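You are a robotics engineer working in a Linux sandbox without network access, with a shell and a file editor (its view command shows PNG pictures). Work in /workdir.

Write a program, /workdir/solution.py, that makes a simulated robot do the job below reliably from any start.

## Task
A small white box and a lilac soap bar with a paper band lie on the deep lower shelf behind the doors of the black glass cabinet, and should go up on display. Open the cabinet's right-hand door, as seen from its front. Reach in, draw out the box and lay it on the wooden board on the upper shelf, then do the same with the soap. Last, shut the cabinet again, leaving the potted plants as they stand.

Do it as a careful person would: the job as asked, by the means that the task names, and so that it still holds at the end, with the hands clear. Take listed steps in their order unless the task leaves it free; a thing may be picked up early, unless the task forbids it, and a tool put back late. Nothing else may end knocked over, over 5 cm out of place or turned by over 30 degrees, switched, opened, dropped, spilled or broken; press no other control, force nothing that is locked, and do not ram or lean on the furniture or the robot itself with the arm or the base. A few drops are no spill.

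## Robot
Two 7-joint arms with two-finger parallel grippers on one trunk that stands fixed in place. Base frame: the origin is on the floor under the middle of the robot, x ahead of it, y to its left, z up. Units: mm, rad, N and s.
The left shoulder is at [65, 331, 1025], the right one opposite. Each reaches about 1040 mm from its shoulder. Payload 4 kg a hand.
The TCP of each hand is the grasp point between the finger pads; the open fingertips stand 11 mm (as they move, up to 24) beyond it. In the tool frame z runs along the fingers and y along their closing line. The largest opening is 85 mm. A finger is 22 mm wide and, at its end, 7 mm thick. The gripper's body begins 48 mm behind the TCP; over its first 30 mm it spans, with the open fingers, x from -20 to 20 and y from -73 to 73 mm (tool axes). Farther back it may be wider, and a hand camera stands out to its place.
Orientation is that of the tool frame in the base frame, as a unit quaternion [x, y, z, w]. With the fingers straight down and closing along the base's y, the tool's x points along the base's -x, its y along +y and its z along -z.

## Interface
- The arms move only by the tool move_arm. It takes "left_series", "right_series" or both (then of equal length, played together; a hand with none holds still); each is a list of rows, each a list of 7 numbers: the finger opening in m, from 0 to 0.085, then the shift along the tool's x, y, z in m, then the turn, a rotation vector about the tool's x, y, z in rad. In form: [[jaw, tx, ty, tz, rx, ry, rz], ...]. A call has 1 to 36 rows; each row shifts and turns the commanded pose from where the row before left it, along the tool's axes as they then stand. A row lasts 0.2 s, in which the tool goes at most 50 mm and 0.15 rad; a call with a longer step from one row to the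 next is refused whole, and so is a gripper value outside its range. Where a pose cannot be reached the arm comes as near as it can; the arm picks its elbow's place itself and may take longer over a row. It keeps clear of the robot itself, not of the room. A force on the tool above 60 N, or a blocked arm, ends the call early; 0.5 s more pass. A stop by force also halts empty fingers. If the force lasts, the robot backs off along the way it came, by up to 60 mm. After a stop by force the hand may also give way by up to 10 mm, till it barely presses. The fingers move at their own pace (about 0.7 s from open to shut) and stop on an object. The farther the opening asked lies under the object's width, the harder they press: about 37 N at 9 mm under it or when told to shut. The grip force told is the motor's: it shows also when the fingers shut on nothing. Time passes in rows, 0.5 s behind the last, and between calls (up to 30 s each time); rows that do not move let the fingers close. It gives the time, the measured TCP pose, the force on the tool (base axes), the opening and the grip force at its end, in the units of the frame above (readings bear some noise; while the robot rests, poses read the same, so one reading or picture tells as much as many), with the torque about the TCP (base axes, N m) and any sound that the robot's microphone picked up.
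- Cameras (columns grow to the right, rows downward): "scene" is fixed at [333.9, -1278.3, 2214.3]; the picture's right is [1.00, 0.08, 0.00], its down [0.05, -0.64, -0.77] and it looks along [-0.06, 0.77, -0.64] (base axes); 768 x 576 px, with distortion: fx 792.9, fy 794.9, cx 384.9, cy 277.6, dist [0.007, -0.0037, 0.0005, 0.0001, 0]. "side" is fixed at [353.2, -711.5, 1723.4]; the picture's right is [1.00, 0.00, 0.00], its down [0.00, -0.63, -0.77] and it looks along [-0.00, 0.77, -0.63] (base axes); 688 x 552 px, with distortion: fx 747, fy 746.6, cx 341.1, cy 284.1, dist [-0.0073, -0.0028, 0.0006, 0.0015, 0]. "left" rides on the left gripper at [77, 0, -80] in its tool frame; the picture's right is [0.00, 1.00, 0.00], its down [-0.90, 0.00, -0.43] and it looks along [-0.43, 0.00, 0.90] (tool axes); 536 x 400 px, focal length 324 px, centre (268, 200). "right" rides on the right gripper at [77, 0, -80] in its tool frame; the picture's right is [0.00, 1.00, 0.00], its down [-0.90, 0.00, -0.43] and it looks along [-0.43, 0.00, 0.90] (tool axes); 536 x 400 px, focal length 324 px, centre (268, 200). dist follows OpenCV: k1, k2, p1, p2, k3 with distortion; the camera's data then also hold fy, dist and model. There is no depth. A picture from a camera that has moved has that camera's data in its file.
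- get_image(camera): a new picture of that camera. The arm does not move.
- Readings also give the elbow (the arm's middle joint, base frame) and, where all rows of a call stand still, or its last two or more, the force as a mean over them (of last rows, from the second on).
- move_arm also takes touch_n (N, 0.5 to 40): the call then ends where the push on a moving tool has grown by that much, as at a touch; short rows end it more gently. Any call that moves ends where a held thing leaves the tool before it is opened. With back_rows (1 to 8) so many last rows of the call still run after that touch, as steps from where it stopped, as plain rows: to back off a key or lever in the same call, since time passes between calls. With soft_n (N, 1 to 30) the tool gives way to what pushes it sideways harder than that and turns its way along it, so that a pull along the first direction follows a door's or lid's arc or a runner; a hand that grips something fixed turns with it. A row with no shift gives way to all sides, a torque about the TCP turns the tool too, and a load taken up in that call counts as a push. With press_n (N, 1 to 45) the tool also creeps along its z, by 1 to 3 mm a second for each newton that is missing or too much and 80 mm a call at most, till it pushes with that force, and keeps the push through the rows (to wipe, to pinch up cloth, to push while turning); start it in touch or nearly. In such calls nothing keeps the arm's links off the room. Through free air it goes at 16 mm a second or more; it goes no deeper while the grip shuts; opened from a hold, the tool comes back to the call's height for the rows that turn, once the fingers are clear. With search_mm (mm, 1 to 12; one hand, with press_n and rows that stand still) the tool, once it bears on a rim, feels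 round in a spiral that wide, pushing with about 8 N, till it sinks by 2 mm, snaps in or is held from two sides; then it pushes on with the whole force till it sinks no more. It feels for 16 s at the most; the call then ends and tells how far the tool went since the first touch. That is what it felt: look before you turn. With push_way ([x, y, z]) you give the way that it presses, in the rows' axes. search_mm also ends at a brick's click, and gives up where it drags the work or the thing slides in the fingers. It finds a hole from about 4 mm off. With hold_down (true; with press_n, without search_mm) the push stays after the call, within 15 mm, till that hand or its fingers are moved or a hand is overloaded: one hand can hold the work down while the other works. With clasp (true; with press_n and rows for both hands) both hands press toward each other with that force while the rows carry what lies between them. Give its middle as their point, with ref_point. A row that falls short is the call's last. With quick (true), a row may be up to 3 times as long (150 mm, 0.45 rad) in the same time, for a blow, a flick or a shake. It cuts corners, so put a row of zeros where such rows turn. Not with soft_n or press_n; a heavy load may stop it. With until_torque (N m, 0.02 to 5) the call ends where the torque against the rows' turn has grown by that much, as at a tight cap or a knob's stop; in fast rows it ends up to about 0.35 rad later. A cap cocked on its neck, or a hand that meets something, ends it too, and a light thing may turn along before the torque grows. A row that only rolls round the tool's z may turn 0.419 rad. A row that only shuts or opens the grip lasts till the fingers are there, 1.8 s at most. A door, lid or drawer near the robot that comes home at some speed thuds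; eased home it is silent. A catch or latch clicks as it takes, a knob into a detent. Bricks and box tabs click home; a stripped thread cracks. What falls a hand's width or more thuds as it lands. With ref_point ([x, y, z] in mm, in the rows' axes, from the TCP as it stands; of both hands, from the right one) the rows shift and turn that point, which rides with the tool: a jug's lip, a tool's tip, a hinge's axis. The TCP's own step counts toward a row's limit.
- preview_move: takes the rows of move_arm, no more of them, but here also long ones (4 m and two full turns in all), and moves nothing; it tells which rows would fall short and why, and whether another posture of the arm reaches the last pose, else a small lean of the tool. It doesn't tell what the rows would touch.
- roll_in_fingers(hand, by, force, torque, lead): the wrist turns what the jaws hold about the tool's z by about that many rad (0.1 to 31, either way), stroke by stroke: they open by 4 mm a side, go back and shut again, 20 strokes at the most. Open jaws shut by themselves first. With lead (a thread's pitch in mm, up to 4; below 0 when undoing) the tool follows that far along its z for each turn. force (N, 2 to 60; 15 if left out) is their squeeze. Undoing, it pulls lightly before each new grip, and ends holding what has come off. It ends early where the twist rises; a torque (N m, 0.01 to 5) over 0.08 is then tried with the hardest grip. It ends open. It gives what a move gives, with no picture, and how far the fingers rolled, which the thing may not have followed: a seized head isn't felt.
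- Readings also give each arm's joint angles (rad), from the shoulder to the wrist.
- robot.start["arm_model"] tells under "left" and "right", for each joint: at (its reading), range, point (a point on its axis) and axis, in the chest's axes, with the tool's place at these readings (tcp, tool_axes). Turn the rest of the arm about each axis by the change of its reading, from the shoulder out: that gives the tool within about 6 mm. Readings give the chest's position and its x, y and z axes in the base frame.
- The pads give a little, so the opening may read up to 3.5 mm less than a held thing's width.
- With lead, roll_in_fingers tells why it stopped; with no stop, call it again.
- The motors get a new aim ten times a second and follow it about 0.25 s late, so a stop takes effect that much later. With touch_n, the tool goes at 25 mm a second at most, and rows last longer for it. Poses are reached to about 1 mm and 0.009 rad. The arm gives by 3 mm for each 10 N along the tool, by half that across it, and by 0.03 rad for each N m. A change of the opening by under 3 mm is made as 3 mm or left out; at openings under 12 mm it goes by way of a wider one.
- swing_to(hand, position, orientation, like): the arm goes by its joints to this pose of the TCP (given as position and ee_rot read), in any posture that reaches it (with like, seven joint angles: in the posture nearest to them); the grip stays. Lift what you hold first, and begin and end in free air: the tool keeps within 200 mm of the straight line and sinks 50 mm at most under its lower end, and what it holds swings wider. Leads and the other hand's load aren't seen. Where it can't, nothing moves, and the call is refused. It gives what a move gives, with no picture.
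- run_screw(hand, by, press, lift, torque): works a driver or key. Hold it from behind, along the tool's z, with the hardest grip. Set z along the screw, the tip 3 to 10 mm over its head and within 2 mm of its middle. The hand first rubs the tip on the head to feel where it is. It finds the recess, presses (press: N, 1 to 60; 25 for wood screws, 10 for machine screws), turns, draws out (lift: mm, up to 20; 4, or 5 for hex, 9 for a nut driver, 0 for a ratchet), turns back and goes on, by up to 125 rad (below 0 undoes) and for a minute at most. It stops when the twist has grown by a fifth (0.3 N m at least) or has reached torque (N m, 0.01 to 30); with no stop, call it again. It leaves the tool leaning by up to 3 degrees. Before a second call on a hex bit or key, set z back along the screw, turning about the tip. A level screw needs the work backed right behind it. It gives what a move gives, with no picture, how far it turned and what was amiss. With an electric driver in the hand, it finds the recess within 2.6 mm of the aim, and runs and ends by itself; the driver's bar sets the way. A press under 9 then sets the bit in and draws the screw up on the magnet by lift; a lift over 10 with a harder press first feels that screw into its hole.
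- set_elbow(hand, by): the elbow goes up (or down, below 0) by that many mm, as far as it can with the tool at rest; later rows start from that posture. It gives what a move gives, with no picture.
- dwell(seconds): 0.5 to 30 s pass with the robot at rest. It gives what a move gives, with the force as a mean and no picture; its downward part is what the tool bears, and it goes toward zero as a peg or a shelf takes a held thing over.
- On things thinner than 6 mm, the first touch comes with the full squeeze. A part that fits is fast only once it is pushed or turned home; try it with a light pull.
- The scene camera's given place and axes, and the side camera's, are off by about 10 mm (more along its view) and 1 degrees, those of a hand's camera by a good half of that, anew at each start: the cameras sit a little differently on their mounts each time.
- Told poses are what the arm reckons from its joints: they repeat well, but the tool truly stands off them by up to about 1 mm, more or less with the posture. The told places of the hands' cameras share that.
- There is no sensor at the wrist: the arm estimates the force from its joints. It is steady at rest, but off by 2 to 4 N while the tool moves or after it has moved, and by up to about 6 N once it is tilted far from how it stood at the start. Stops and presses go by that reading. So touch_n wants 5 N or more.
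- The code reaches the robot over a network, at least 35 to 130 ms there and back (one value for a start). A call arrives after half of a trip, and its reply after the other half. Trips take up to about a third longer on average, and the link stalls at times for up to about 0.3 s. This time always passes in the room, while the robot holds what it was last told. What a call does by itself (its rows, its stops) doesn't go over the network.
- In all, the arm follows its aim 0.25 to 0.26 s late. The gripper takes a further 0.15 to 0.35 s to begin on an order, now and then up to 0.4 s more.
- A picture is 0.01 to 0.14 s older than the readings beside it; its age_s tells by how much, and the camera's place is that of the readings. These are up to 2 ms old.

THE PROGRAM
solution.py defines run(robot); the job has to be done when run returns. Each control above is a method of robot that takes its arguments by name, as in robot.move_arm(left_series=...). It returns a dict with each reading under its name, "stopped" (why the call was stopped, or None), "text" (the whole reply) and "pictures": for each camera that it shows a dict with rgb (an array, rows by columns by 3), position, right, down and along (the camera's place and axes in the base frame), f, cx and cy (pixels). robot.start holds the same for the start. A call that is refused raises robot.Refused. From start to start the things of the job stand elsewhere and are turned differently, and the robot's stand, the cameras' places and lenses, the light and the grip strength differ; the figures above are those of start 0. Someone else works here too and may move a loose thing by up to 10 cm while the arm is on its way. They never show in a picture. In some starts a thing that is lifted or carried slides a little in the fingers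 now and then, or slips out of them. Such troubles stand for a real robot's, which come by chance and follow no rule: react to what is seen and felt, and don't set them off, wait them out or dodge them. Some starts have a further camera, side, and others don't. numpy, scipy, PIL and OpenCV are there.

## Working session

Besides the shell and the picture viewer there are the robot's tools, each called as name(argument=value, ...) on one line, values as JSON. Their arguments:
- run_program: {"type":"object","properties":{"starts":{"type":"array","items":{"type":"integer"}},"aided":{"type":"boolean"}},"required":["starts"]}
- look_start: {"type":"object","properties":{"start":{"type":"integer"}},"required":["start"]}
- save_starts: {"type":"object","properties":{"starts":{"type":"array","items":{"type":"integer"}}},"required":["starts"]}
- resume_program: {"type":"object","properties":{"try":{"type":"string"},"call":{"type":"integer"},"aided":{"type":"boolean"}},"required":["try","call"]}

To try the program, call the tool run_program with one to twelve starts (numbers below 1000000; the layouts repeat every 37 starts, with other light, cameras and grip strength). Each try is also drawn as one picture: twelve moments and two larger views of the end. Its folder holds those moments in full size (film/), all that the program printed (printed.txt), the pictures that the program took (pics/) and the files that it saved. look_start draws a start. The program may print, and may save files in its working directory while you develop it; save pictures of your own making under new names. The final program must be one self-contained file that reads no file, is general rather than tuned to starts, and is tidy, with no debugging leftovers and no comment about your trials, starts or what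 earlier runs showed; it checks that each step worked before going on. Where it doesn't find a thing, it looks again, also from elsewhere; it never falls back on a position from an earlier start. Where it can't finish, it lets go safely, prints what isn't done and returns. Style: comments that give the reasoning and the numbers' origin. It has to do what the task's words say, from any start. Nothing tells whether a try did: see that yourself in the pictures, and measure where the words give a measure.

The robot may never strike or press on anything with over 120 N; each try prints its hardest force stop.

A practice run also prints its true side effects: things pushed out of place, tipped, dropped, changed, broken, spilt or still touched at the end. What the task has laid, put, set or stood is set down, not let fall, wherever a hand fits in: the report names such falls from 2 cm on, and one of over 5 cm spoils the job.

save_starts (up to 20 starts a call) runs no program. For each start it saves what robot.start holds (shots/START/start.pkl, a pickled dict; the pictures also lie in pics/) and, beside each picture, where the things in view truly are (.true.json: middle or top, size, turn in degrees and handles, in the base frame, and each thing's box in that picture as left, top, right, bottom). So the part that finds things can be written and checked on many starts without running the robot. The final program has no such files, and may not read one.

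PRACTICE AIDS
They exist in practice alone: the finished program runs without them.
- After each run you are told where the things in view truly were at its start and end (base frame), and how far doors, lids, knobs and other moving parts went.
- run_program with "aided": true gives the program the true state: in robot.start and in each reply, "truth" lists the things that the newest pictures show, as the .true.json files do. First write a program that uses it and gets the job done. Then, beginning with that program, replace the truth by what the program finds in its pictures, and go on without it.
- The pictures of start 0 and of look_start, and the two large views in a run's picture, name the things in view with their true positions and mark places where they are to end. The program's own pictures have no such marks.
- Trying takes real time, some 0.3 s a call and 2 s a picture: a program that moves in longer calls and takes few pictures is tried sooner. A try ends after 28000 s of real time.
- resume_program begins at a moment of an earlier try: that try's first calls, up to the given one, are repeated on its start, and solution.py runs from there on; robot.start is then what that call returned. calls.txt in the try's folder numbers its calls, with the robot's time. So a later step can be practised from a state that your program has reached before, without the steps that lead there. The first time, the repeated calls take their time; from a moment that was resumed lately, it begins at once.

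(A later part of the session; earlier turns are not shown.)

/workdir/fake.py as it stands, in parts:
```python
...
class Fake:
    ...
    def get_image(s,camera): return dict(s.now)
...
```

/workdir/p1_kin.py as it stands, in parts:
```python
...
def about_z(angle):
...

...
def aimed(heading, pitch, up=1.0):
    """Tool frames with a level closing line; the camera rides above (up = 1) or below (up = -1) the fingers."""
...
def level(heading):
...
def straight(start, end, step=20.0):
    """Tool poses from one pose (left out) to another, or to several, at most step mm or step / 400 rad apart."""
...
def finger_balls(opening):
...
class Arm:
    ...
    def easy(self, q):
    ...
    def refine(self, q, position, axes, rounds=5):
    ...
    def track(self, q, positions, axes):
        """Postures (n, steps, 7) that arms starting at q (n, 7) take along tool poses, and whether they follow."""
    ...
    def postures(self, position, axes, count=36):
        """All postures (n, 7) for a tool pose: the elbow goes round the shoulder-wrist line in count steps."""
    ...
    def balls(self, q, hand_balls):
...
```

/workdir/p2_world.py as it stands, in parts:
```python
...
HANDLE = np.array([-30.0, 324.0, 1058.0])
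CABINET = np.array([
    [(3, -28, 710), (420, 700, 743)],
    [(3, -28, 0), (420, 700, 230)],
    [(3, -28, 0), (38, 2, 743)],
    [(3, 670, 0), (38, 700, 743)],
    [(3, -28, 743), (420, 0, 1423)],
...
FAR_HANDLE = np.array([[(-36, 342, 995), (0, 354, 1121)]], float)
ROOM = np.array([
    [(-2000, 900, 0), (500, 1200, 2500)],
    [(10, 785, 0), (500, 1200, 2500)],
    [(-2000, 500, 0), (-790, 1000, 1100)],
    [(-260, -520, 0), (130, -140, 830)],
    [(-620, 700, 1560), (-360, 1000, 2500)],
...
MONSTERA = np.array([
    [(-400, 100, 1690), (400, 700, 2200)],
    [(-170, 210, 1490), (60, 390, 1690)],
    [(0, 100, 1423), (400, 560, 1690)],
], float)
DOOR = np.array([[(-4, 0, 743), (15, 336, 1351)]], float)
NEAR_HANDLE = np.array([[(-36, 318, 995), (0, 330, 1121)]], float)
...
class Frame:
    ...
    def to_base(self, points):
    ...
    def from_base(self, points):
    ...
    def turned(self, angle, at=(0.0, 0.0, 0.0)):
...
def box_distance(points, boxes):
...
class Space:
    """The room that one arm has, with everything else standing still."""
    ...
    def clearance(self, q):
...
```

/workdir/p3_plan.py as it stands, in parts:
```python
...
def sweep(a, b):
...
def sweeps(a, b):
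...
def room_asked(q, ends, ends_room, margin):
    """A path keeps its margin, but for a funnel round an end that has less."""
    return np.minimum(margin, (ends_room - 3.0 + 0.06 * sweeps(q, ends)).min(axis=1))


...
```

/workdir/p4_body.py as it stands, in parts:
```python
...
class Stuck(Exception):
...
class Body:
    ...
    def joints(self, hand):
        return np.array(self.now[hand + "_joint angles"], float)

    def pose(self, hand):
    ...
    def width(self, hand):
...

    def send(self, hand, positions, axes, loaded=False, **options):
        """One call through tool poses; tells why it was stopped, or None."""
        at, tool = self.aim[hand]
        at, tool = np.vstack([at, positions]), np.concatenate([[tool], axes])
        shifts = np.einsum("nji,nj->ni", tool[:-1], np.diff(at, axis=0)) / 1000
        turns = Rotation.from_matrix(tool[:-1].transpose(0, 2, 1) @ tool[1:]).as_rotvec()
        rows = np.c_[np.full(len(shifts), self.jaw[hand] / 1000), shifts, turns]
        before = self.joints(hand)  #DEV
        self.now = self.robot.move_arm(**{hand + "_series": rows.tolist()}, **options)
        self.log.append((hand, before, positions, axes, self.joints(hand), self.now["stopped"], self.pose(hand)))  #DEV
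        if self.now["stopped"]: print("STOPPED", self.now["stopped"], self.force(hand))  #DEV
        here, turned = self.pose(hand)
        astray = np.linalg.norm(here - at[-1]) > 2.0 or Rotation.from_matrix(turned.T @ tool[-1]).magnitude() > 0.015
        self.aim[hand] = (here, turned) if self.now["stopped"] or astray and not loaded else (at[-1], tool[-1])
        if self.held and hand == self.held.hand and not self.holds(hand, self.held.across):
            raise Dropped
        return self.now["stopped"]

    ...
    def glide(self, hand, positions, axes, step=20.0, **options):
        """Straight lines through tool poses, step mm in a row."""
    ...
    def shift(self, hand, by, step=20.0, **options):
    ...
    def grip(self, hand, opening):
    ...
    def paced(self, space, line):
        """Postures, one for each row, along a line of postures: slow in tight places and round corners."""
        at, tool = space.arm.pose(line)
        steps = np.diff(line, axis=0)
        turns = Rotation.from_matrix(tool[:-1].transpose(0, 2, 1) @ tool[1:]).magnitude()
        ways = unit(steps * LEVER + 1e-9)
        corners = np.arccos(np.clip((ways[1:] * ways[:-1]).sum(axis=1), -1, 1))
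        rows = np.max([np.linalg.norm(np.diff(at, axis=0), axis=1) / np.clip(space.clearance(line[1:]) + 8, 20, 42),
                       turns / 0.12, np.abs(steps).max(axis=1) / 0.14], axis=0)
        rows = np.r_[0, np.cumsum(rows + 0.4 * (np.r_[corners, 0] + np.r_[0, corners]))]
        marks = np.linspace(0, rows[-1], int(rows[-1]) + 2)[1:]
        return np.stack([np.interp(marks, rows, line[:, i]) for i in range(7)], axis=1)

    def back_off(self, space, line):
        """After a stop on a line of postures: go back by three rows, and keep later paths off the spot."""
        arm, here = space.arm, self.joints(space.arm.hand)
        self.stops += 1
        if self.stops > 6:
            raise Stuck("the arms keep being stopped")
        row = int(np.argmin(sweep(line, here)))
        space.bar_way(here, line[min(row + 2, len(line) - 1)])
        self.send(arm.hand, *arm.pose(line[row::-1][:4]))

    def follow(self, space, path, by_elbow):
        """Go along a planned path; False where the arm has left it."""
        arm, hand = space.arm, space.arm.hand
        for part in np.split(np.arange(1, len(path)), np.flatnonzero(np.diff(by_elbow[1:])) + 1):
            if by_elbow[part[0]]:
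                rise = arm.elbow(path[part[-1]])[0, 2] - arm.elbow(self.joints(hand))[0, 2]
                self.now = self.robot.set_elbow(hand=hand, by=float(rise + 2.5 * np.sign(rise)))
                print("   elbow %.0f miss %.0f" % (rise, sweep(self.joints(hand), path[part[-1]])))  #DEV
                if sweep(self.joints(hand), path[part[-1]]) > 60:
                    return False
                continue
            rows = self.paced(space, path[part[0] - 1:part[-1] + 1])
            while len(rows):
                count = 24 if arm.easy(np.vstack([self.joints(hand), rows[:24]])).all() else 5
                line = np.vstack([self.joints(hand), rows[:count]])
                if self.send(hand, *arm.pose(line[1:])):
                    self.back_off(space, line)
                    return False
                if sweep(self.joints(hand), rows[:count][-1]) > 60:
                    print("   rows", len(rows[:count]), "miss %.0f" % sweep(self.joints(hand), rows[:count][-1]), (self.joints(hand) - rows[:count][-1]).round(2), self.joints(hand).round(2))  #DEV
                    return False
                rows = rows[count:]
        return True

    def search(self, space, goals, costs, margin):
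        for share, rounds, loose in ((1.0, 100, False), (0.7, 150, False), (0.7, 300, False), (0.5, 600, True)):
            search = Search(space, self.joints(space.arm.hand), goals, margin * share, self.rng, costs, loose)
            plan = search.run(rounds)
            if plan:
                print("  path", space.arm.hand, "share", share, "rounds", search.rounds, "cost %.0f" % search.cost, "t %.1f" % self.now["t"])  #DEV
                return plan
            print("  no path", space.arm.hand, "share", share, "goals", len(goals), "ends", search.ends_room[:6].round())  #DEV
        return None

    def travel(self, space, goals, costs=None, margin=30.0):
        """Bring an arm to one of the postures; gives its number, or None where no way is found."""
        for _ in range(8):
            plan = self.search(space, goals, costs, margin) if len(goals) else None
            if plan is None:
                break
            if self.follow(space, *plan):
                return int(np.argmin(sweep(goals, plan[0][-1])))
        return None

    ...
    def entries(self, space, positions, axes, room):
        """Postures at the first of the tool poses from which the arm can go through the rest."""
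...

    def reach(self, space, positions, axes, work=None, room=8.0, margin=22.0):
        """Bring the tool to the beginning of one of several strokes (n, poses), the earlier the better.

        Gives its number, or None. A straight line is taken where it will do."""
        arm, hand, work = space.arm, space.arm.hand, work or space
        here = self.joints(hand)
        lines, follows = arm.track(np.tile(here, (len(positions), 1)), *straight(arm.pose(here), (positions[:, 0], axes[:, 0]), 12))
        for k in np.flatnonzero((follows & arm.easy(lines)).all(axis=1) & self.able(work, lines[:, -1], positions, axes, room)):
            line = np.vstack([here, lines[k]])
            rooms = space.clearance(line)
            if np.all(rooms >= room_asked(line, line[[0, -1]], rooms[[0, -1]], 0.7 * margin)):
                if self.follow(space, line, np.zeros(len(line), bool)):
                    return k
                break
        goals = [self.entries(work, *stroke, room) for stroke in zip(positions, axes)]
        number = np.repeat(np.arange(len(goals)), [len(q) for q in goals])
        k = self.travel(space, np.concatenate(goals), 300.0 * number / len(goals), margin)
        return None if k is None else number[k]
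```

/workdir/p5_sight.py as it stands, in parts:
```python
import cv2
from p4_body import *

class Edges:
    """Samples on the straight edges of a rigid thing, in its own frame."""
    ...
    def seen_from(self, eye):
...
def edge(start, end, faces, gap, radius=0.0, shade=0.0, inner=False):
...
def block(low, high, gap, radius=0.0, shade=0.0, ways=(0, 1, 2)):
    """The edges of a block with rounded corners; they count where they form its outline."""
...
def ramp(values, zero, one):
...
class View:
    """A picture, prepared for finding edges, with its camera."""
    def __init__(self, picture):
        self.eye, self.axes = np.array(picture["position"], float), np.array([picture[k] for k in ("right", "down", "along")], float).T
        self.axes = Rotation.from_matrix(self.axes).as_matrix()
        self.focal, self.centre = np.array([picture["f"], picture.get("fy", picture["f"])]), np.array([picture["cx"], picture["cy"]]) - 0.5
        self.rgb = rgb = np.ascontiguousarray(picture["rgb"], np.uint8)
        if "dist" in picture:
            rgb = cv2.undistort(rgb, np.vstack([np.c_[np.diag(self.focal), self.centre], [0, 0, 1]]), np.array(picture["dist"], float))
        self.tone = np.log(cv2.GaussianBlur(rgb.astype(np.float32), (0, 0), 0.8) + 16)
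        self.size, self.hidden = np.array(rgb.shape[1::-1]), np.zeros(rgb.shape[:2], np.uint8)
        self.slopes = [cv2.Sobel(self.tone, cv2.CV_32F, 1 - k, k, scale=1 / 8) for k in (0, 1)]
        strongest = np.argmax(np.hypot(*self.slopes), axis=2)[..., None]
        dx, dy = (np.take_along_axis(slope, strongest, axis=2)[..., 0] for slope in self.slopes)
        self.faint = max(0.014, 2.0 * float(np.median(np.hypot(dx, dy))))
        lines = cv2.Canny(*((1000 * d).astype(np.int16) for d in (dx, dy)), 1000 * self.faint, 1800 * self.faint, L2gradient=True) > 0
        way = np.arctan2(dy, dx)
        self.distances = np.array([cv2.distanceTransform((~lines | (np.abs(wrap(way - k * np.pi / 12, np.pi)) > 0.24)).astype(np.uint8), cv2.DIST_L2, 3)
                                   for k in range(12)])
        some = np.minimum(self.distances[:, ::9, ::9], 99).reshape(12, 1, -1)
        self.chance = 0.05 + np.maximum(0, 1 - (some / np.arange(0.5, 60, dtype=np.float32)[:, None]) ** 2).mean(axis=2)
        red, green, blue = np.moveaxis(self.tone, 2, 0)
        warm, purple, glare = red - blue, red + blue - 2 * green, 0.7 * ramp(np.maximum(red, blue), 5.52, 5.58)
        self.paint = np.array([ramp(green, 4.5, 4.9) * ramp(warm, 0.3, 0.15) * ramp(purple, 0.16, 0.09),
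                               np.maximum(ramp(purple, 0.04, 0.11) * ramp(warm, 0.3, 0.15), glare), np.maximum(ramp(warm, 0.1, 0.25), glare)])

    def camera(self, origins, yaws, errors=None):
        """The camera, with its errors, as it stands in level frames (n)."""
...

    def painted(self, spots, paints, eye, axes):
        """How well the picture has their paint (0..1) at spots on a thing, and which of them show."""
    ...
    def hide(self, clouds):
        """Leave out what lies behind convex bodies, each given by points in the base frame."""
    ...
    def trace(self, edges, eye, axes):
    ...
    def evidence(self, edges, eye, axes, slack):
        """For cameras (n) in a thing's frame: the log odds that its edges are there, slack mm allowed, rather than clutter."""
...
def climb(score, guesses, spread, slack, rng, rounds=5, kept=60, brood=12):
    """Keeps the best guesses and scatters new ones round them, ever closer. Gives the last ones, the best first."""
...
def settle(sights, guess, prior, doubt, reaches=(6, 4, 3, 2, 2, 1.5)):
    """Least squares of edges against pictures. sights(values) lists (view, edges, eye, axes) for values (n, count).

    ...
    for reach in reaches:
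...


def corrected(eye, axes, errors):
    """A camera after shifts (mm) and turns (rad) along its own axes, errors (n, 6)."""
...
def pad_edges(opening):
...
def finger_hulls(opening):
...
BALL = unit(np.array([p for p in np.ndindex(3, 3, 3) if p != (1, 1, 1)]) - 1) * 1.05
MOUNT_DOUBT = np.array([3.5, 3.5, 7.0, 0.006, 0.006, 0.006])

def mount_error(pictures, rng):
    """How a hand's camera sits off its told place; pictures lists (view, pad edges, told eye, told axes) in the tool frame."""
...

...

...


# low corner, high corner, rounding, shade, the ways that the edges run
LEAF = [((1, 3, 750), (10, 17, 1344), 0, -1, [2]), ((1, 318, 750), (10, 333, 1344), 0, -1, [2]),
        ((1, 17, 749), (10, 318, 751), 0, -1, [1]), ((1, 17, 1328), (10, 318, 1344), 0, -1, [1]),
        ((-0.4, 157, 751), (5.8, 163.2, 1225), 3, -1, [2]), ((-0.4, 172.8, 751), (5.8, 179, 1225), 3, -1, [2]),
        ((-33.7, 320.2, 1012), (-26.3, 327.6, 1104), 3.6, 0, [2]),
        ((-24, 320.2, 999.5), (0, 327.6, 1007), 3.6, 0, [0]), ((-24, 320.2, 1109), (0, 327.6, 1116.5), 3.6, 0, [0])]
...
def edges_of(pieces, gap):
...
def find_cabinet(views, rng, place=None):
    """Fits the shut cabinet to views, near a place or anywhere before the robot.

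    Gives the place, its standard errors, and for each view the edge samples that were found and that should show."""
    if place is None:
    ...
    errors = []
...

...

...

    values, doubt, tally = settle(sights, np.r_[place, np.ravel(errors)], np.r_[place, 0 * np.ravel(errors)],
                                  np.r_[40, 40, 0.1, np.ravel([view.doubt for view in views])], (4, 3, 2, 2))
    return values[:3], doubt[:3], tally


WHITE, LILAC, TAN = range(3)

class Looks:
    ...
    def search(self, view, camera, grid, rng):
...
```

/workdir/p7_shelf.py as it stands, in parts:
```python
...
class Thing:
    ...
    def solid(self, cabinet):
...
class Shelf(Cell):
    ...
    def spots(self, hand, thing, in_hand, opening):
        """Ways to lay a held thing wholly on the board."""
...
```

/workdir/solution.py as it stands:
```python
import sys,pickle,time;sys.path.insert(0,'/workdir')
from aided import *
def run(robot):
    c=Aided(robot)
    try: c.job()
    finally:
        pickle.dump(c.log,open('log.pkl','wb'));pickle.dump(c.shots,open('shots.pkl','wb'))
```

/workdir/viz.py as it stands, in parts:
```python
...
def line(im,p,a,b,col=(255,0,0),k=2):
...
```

```bash
cd /workdir; export OMP_NUM_THREADS=1; python - <<'E'
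def sub(path,pairs):
    s=open(path).read()
    for a,b in pairs:
        assert s.count(a)==1,(path,a,s.count(a))
        s=s.replace(a,b)
    open(path,'w').write(s)
sub('p3_plan.py',[('''    return np.minimum(margin, (ends_room - 3.0 + 0.06 * sweeps(q, ends)).min(axis=1))''',
'''    way = sweeps(q, ends)
    return np.minimum(margin, np.maximum(ends_room - 3.0 + 0.06 * way, np.minimum(ends_room - 3.0 + 0.15 * way, 3.0)).min(axis=1))''')])
sub('p4_body.py',[
('''    def send(self, hand''','''    def balls(self, hand, q=None):
        q = self.joints(hand) if q is None else q
        at, radius = self.arms[hand].balls(q, np.array(HAND_BALLS + finger_balls(self.jaw[hand]), float))
        return at.reshape(-1, 3), np.tile(radius, len(at))

    def send(self, hand'''),
("turns / 0.12, np.abs","turns / 0.115, np.abs"),
("self.send(arm.hand, *arm.pose(line[row::-1][:4]))","self.glide(arm.hand, *arm.pose(line[row::-1][:4]), 30)"),
("if self.send(hand, *arm.pose(line[1:])):","if self.glide(hand, *arm.pose(line[1:]), 49):"),
('''    def search(self, space, goals, costs, margin):
''','''    def search(self, space, goals, costs, margin):
        free = space.clearance(goals) > -3
        if not free.any():
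            return None
        goals, costs = goals[free], None if costs is None else costs[free]
'''),
("plan = self.search(space, goals, costs, margin) if len(goals) else None","plan = self.search(space, goals, costs, margin)"),
("work=None, room=8.0, margin=22.0):","work=None, room=8.0, margin=22.0, detours=True):"),
('''        goals = [self.entries(work''','''        if not detours:
            return None
        goals = [self.entries(work'''),
])
s=open('p5_sight.py').read()
a=s.index("def mount_error(");b=s.index("# low corner")
s=s[:a]+'''def fit_mount(view, pads, eye, axes, rng):
    """Where a hand's camera truly sits, from the pads in its picture: the share of their edges found, its eye and its axes."""
    def score(errors, slack):
        return view.evidence(pads, *corrected(eye, axes, errors), slack) - ((errors / MOUNT_DOUBT) ** 2).sum(axis=1)

    guesses = rng.normal(size=(2500, 6)) * MOUNT_DOUBT * [1.6, 1.6, 1.6, 0.5, 0.5, 0.5]
    guess = climb(score, guesses, MOUNT_DOUBT * [0.4, 0.4, 0.5, 0.3, 0.3, 0.3], 2.0, rng, 4, 40)[0]
    errors, _, ((found, shown),) = settle(lambda errors: [(view, pads) + corrected(eye, axes, errors)], guess, np.zeros(6), MOUNT_DOUBT)
    return (found / max(shown, 1),) + corrected(eye, axes, errors)


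'''+s[b:]
a=s.index("WHITE, LILAC, TAN")
s=s[:a]+'''WHITE, LILAC, TAN, WOOD = range(4)
Sighting = namedtuple("Sighting", "place odds doubt shown found")


class Looks:
    """A block's outline and the paint on its top, about its middle."""

    def __init__(self, size, rounding, paint, band=0.0):
        half, gap, (x, y, z) = size / 2, size[0] / 14, np.eye(3)
        parts = block(-half, half, gap, rounding)
        for side in (-1, 1) if band else ():
            parts.append(edge((side * band, rounding - half[1], half[2]), (side * band, half[1] - rounding, half[2]), (side * x, z), gap, inner=True))
        self.edges = Edges(*parts)
        self.spots = np.array([(a, b, 1) for a in (-0.8, -0.65, -0.25, 0, 0.25, 0.65, 0.8) for b in (-0.7, 0, 0.7)]) * half
        self.paints = np.where(np.abs(self.spots[:, 0]) < band, TAN, paint)

    def colour(self, view, eye, axes):
        fit, shows = view.painted(self.spots, self.paints, eye, axes)
        return (np.log(0.15 + 1.5 * fit) * shows).sum(axis=-1) - 30 * ~shows.any(axis=-1)

    def odds(self, view, eye, axes, slack):
        return view.evidence(self.edges, eye, axes, slack) + self.colour(view, eye, axes)

    def find(self, view, camera, places, slack, rng):
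        """The best of places (u, v, yaw), settled; camera(places) is the view's camera as the block would see it."""
        places = places[np.argsort(-self.colour(view, *camera(places)))[:4000]]
        place = climb(lambda places, slack: self.odds(view, *camera(places), slack), places, slack * np.array([0.7, 0.7, 0.012]), slack, rng, 6, 50, 10)[0]
        place, doubt, ((found, shown),) = settle(lambda places: [(view, self.edges) + camera(places)], place, place, np.array([6.0, 6.0, 0.15]), (5, 3, 2, 2))
        return Sighting(place, self.odds(view, *camera(place), 0.6), doubt[:2].max(), self.shown(view, *camera(place)), found / max(shown, 1))

    def shown(self, view, eye, axes):
        return view.trace(self.edges, eye, axes)[-1].sum() / self.edges.seen_from(eye)[2].sum()


HAND_DOUBT, FIXED_DOUBT = np.array([1, 1, 1, 0.004, 0.004, 0.004]), np.array([7, 7, 14, 0.01, 0.01, 0.01])


class Eyes(Body):
    def __init__(self, robot):
        super().__init__(robot)
        self.mounts = {hand: (-1.0,) for hand in self.arms}

    def view(self, camera, picture=None):
        """A camera's picture with the robot itself blanked out."""
        view = View(picture or self.robot.get_image(camera=camera)["pictures"][camera])
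        view.doubt = HAND_DOUBT if camera in self.arms else FIXED_DOUBT
        if camera in self.arms:
            (at, axes), opening = self.pose(camera), min(self.width(camera), 85.0)
            if self.mounts[camera][0] < 0.8 and not self.held:
                mount = fit_mount(view, pad_edges(opening), (view.eye - at) @ axes, axes.T @ view.axes, self.rng)
                print("mount", camera, mount[:2])  #DEV
                self.mounts[camera] = max(self.mounts[camera], mount, key=lambda mount: mount[0])
            view.eye, view.axes = at + axes @ self.mounts[camera][1], axes @ self.mounts[camera][2]
            view.hide(finger_hulls(opening) @ axes.T + at)
        for hand in set(self.arms) - {camera}:
            at, radius = self.balls(hand)
            view.hide(at[:, None] + BALL * (radius[:, None, None] + 8))
        return view
'''
s=s.replace("import cv2\n","from collections import namedtuple\nimport cv2\n")
a=s.index("        self.paint = np.array(");b=s.index("    def camera(self")
s=s[:a]+'''        white, tan = ramp(green, 4.5, 4.9) * ramp(warm, 0.3, 0.15) * ramp(purple, 0.16, 0.09), ramp(warm, 0.1, 0.25)
        self.paint = np.array([white, np.maximum(ramp(purple, 0.04, 0.11) * ramp(warm, 0.3, 0.15), glare), np.maximum(tan, glare), np.maximum(tan, 0.3 * white)])

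'''+s[b:]
open('p5_sight.py','w').write(s)
E
cat > p6_door.py <<'E'
from p5_sight import *

OTHER = {"left": "right", "right": "left"}
BAR_HEADING, BAR_OPENING, BAR_BACK = np.radians(45), 24.0, 45.0


class Cell(Eyes):
    def __init__(self, robot):
        super().__init__(robot)
        self.cabinet, self.door, self.things, self.first_views = None, 0.0, [], []
        self.way, self.open_grips, self.bar_offset, self.at_door = None, None, np.zeros(3), False

    def place_cabinet(self, views, anywhere=False):
        """Fit the cabinet to the first views and these; gives the edge samples found, and those that should show, in each."""
        place = None if anywhere else np.r_[self.cabinet.to_base(HANDLE)[:2], self.cabinet.yaw]
        (x, y, yaw), tally = find_cabinet(self.first_views + views, self.rng, place)
        self.cabinet = Frame(*Frame(x, y, yaw).to_base(-HANDLE)[:2], yaw)
        print("cabinet", self.cabinet.origin.round(1), np.degrees(yaw).round(2), tally.tolist())  #DEV
        return tally

    def locate(self):
        self.first_views = [self.view(camera, picture) for camera, picture in self.robot.start["pictures"].items()]
        for roll in (0.7, -0.7, None):
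            found, shown = self.place_cabinet([], anywhere=True).T
            near = np.array([view.doubt is HAND_DOUBT for view in self.first_views])
            if found[near].sum() > max(100, 0.65 * shown[near].sum()):
                return
            for hand in self.arms if roll else ():
                at, axes = self.aim[hand]
                self.glide(hand, [at], [axes @ about_z(roll)], 30, touch_n=8)
                self.first_views.append(self.view(hand))
                self.glide(hand, [at], [axes], 30)
        if found.sum() < 0.55 * shown.sum():
            raise Stuck("the cabinet wasn't found")

    def sight_door(self):
        """Measure the door's angle with the right hand's camera; tells whether the door was made out."""
        view, edges = self.view("right"), edges_of(LEAF, 12)

        def camera(angles):
            return view.camera(self.cabinet.origin, self.cabinet.yaw + angles[..., 0])

        guess = climb(lambda angles, slack: view.evidence(edges, *camera(angles), slack), np.linspace(-0.3, 0.3, 200)[:, None] + self.door, 0.002, 2.0, self.rng, 2, 10)[0]
        (angle,), _, ((found, shown),) = settle(lambda angles: [(view, edges) + camera(angles)], guess, guess, np.array([0.02]))
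        print("door seen", np.degrees([self.door, angle]).round(2), found, shown)  #DEV
        seen = found > max(30, 0.5 * shown)
        if seen and abs(angle - self.door) > 0.012:
            self.door, self.bar_offset = max(angle, 0.0), np.zeros(3)
        return seen

    def space(self, hand, opening=None, door=None, alone=False, touching=False, overhead=MONSTERA):
        at, radius = self.balls(OTHER[hand])
        other = (at[:9], radius[:9]) if alone else (at, radius)
        leaf = self.cabinet.turned(self.door if door is None else door)
        opening = self.jaw[hand] if opening is None else opening
        solids = [(self.cabinet, np.concatenate([CABINET, FAR_HANDLE, ROOM, overhead])), (leaf, DOOR)]
        solids += [thing.solid(self.cabinet) for thing in self.things if thing.centre is not None and thing is not self.held]
        if touching:
            return Space(self.arms[hand], [], other, opening, touchable=solids)
        load = self.held.balls() if self.held and self.held.hand == hand else ()
        return Space(self.arms[hand], solids + [(leaf, NEAR_HANDLE)], other, opening, load)

    def duck(self, hand):
        """A wrist that starts among the monstera's low leaves goes straight down first, and back if need be."""
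        at, radius = self.balls(hand)
        near = box_distance(self.cabinet.from_base(at), MONSTERA[1:2]) - radius < 25
        if near.any():
            space, (position, axes) = self.space(hand, overhead=MONSTERA[:1]), self.aim[hand]
            depth = (at[:, 2] + radius)[near].max() - MONSTERA[1, 0, 2] + 25
            shifts = np.array([(-back, 0, -depth) for back in (0, 20, 40, 70)]) @ self.cabinet.rot.T
            lines, follows = space.arm.track(np.tile(self.joints(hand), (4, 1)), *straight((position, axes), (position + shifts, np.array([axes] * 4))))
            rooms = np.minimum(space.clearance(lines), 30).mean(axis=1) - 100 * ~follows.all(axis=1) - np.arange(4)
            print("duck", hand, depth, rooms)  #DEV
            self.shift(hand, shifts[np.argmax(rooms)], 15)

    def make_way(self, hand, balls, doors=()):
        """Move an idle arm out of the room that the other arm and the door will sweep."""
        arm, here = self.arms[hand], self.joints(hand)
        swept = Space(arm, [(self.cabinet.turned(angle), np.concatenate([DOOR, NEAR_HANDLE])) for angle in doors], balls)
        if swept.clearance(here)[0] > 28:
            return
        anywhere = self.rng.uniform(arm.easy_low, arm.easy_high, (4000, 7))
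        known = np.array([here, self.robot.start[hand + "_joint angles"]])[np.arange(4000) % 2]
        goals = np.clip(known + (anywhere - known) * self.rng.random((4000, 1)), arm.easy_low + 0.1, arm.easy_high - 0.1)
        goals = goals[self.space(hand).clearance(goals) > 30]
        goals = goals[swept.clearance(goals) > 30]
        print('make way', len(goals))  #DEV
        if self.travel(self.space(hand), goals[:400]) is None:
            raise Stuck(f"the {hand} arm finds no place to wait")

    def bar_pose(self, angle, way, back=0.0):
        """Tool poses that hold the handle's bar 11 mm inside the foremost corner of the pads."""
        pitch, up, rate = np.transpose(way)
        leaf, heading = self.cabinet.turned(angle), np.clip(BAR_HEADING + rate * angle, -1.0, 1.0)
        corner = 24 * np.cos(pitch) + 11 * np.sin(pitch)
        place = HANDLE + self.bar_offset - level(heading) * (corner - 11 + back)[..., None] + np.multiply.outer(15 * np.sin(pitch) + 12, [0, 0, 1])
        return leaf.to_base(place), leaf.rot @ aimed(heading, pitch, up)

    def bar_poses(self, angles, back=0.0):
        return map(np.array, zip(*(self.bar_pose(angle, self.way, back) for angle in angles)))

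    def door_ways(self, widest, let_go):
        """Ways (pitch, camera side, turn in the fingers) that swing the door farthest, with their postures."""
        arm, grips = self.arms["right"], []
        for pitch in np.radians([0, 20, 35, 45, 55]):
            for up in (1, -1):
                grips += [np.r_[q, pitch, up, 0] for q in arm.postures(*self.bar_pose(0, (pitch, up, 0), BAR_BACK), 36)]
        grips = np.reshape(grips, (-1, 10))
        grips = grips[arm.easy(grips[:, :7]) & (self.space("right", BAR_OPENING, 0, alone=True).clearance(grips[:, :7]) > 15)]
        if not len(grips):
            raise Stuck("the handle is out of reach")
        grips = grips[self.rng.integers(len(grips), size=2500)]
        paths, ways, best = grips[:, None, :7], grips[:, 7:], None
        ways[:, 2] = self.rng.uniform(-1.8, 0.2, len(ways))
        for angle in np.arange(0, widest + 0.01, np.radians(5)):
            space = self.space("right", 8.0, angle, alone=True, touching=True)
            q, good = arm.refine(paths[:, -1], *self.bar_pose(angle, ways), 8)
            good &= arm.easy(q) & (space.clearance(q) > (20 if angle > 0.2 else 5))
            paths, ways = np.concatenate([paths, q[:, None]], axis=1)[good], ways[good]
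            if len(ways) < 4:
                break
            free = np.ones(len(ways), bool)
            if let_go:
                q, free = arm.refine(paths[:, -1], *self.bar_pose(angle, ways, BAR_BACK), 8)
                free &= arm.easy(q) & (space.clearance(q) > 20)
            if free.sum() >= 4:
                best = angle, paths[free], ways[free]
        if best is None:
            raise Stuck("the door can't be swung from here")
        return best

    def ease(self, axes):
        """Shift the grip point so that the force along these axes of the door dies down."""
        force = self.force("right") @ self.cabinet.turned(self.door).rot * axes
        self.bar_offset = self.bar_offset + 0.15 * (force - np.clip(force, -3, 3))

    def to_bar(self, back, step=15.0, **options):
        return self.glide("right", *self.bar_poses([self.door], back), step, **options)

    def take_handle(self):
        """From just before the handle: look at it, go in and grip its bar, which is 8 mm thick."""
        for _ in range(4):
            self.grip("right", BAR_OPENING)
            if self.door > 0:
                self.sight_door()
            else:
                self.place_cabinet([self.view("right")])
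            self.to_bar(BAR_BACK)
            if not self.to_bar(0.0, 5, touch_n=8) and 5 < self.grip("right", 0) < 12:
                print("handle", self.width("right"), self.force("right"))  #DEV
                self.ease([self.door == 0, 1, 1])
                self.at_door = True
                return
            self.leave_handle()
        raise Stuck("the handle can't be gripped")

    def leave_handle(self):
        self.grip("right", BAR_OPENING)
        self.at_door = False
        self.to_bar(BAR_BACK)

    def swing_part(self, angles, **options):
        """One call along the door's arc; tells whether the door came along."""
        stopped = self.send("right", *self.bar_poses(angles), loaded=True, **options)
        if stopped:
            angles = np.linspace(self.door, angles[-1], 100)
            angles = angles[[np.argmin(np.linalg.norm(next(self.bar_poses(angles)) - self.pose("right")[0], axis=1))]]
        self.door = max(angles[-1], 0.0)
        print("door %.1f" % np.degrees(self.door), (self.force("right") @ self.cabinet.turned(self.door).rot).round(1), self.width("right"), self.bar_offset.round(1), self.now.get("heard"))  #DEV
        return not stopped and self.width("right") > 4

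    def swing_door(self, angle, step=3.0):
        for _ in range(3):
            angles = np.linspace(self.door, angle, int(np.degrees(abs(angle - self.door)) / step) + 2)[1:]
            for part in np.array_split(angles, (len(angles) + 7) // 8):
                if not self.swing_part(part):
                    break
                self.ease([0, 1, 1])
            else:
                return
            self.leave_handle()
            self.sight_door()
            self.take_handle()
        raise Stuck("the door doesn't follow the hand")

    def open_door(self, let_go):
        for hand in self.arms:
            self.duck(hand)
        widest, paths, ways = self.door_ways(np.radians(100 if let_go else 90), let_go)
        costs = 300 * np.abs(ways[:, 2])
        self.jaw["right"] = BAR_OPENING
        plan = self.search(self.space("right", alone=True), paths[:, 0], costs, 30.0)
        if plan is None:
            raise Stuck("no way to the handle")
        k = np.argmin(sweep(paths[:, 0], plan[0][-1]) + 0.01 * costs)
        self.make_way("left", self.balls("right", np.vstack([plan[0][::4], paths[k, ::2]])), np.linspace(0.2, widest, 7))
        if not self.follow(self.space("right"), *plan) and self.travel(self.space("right"), paths[k, :1]) is None:
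            raise Stuck("no way to the handle")
        self.way, self.open_grips = ways[k], (paths[:, -1], ways)
        print("way", np.degrees(widest), self.way)  #DEV
        self.take_handle()
        self.swing_door(np.radians(4), 1.0)
        self.swing_door(widest)
        if let_go:
            self.leave_handle()

    def shut_door(self):
        if not self.at_door:
            q, ways = self.open_grips
            q, good = self.arms["right"].refine(q, *self.bar_pose(self.door, ways, BAR_BACK), 8)
            self.jaw["right"] = BAR_OPENING
            k = self.travel(self.space("right"), q[good])
            if k is None:
                raise Stuck("no way back to the handle")
            self.way = ways[good][k]
            self.take_handle()
        angles = np.linspace(self.door, 0, 12)
        path = self.arms["right"].track(self.joints("right"), *self.bar_poses(angles))[0][0]
        self.make_way("left", self.balls("right", path), angles)
        for push in (10, 18, 28):
            self.swing_door(np.radians(3))
            self.swing_part(np.radians(np.linspace(2.5, -push / 10, 9)), touch_n=push)
            clicked = "click" in str(self.now.get("heard"))
            self.leave_handle()
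            if self.sight_door() and self.door < 0.012 or clicked:
                self.door = 0.0
                return
            self.take_handle()
        raise Stuck("the door doesn't stay shut")
E
python - <<'E'
s=open('/workdir/p5_sight.py').read()
s=s.replace("Gives the place, its standard errors, and for each view","Gives the place, and for each view").replace("values, doubt, tally = settle(sights, np.r_[place","values, _, tally = settle(sights, np.r_[place").replace("return values[:3], doubt[:3], tally","return values[:3], tally")
open('/workdir/p5_sight.py','w').write(s)
E
grep -h "door " runs/021_start*/printed.txt | grep -E "door -|door 3.0|door 4.0" | cut -c1-120 | head -40
```

```text
door 4.0 [ 0.3 -2.5 -1.2] 7.9 [0. 0. 0.] {}
door 3.0 [ 1.6 -2.1 -0.6] 7.9 [ 0.  -0.7 -0.3] {}
door 4.0 [-0.7 -3.2  0.7] 8.0 [0. 0. 0.] {}
door 3.0 [-2.3  0.8  1.2] 8.0 [ 0.   0.2 -0.4] {}
door -1.0 [-7.4 -0.3  3.2] 8.0 [ 0.   0.2 -0.3] {'heard': 'click'}
door 4.0 [ 1.8 -1.2  0.9] 8.1 [ 0. -0.  0.] {}
door 3.0 [0.1 1.  0.4] 8.1 [ 0. -0.  0.] {}
door -1.0 [-2.  -0.3 -0.5] 8.1 [0.  0.2 0. ] {}
door 4.0 [-0.8  3.3 -0.9] 8.0 [0. 0. 0.] {}
door 3.0 [-0.8  3.9  0.8] 8.0 [ 0.  -0.2  0.3] {}
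door -1.0 [-2.8  1.6  1.1] 8.0 [0.  0.2 0.3] {}
door 4.0 [-0.8 -1.3  4.4] 8.2 [0.  0.  0.2] {}
door 3.0 [-1.3 -8.9  6.9] 8.2 [0.  0.2 1.8] {}
door -1.0 [-0.2 -1.4  4.4] 8.2 [ 0.  -1.3  2.6] {}
door 4.0 [ 0.3 -1.4  0.6] 8.1 [0. 0. 0.] {}
door 4.0 [-1.1 -0.1  1. ] 7.9 [0. 0. 0.] {}
door 3.0 [-2.5  1.3  5.1] 7.9 [0.  1.3 0.8] {}
door -1.0 [-7.  -2.7  5. ] 7.9 [0.  1.3 1.3] {'heard': 'click'}
door 4.0 [ 1.1 -0.8 -2. ] 7.9 [ 0. -0.  0.] {}
door 4.0 [-0.5 -3.3 -1.2] 8.1 [ 0.  -0.1  0. ] {}
door 3.0 [-1.8 -1.9  0. ] 8.1 [ 0.  -1.3 -0.7] {}
door -1.0 [-7.2 -7.  -0.7] 8.1 [ 0.  -1.3 -0.7] {'heard': 'click'}
door 4.0 [ 0.8 -0.7  0.8] 7.9 [0. 0. 0.] {}
door 3.0 [-2.7 -3.1  2.3] 7.9 [ 0.  -0.5  0. ] {}
door 4.0 [-1.8 -3.6  0.5] 7.6 [0. 0. 0.] {}
door 3.0 [-0.4 -3.3  3.4] 8.0 [ 0.  -0.2  0.6] {}
door -1.0 [-1.4 -1.4  3.6] 7.6 [ 0.  -0.2  0.8] {}
door 4.0 [ 2.7 -1.9  0. ] 8.1 [0. 0. 0.] {}
door 3.0 [ 0.   3.4 -0.7] 8.1 [ 0.  -0.2  0. ] {}
door -1.0 [-5.1  2.4  1.2] 8.1 [ 0.  -0.1  0. ] {'heard': 'click'}
```

```bash
cd /workdir && ls && wc -l p*.py aided.py fake.py solution.py
```

```text
__pycache__
aided.py
allfake.sh
cabm.py
data.py
dev.py
exp.py
fake.py
feas.py
feas2.py
fitpol.py
fitpol2.py
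kin.py
kin0.py
lay.py
log.pkl
looks.py
mont.py
old
ortho.py
p1_kin.py
p2_world.py
p3_plan.py
p4_body.py
p5_sight.py
p6_door.py
p7_shelf.py
pics
runs
shots
solution.py
start0
t_cab.py
t_door.py
t_fake.py
t_map.py
t_pad.py
t_plan.py
t_things.py
tab.py
tab.txt
tmp
v1.py
v2.py
v3.py
v4.py
viz.py
  202 p1_kin.py
  126 p2_world.py
  121 p3_plan.py
  183 p4_body.py
  324 p5_sight.py
  229 p6_door.py
  353 p7_shelf.py
   23 aided.py
   74 fake.py
    7 solution.py
 1642 total
```

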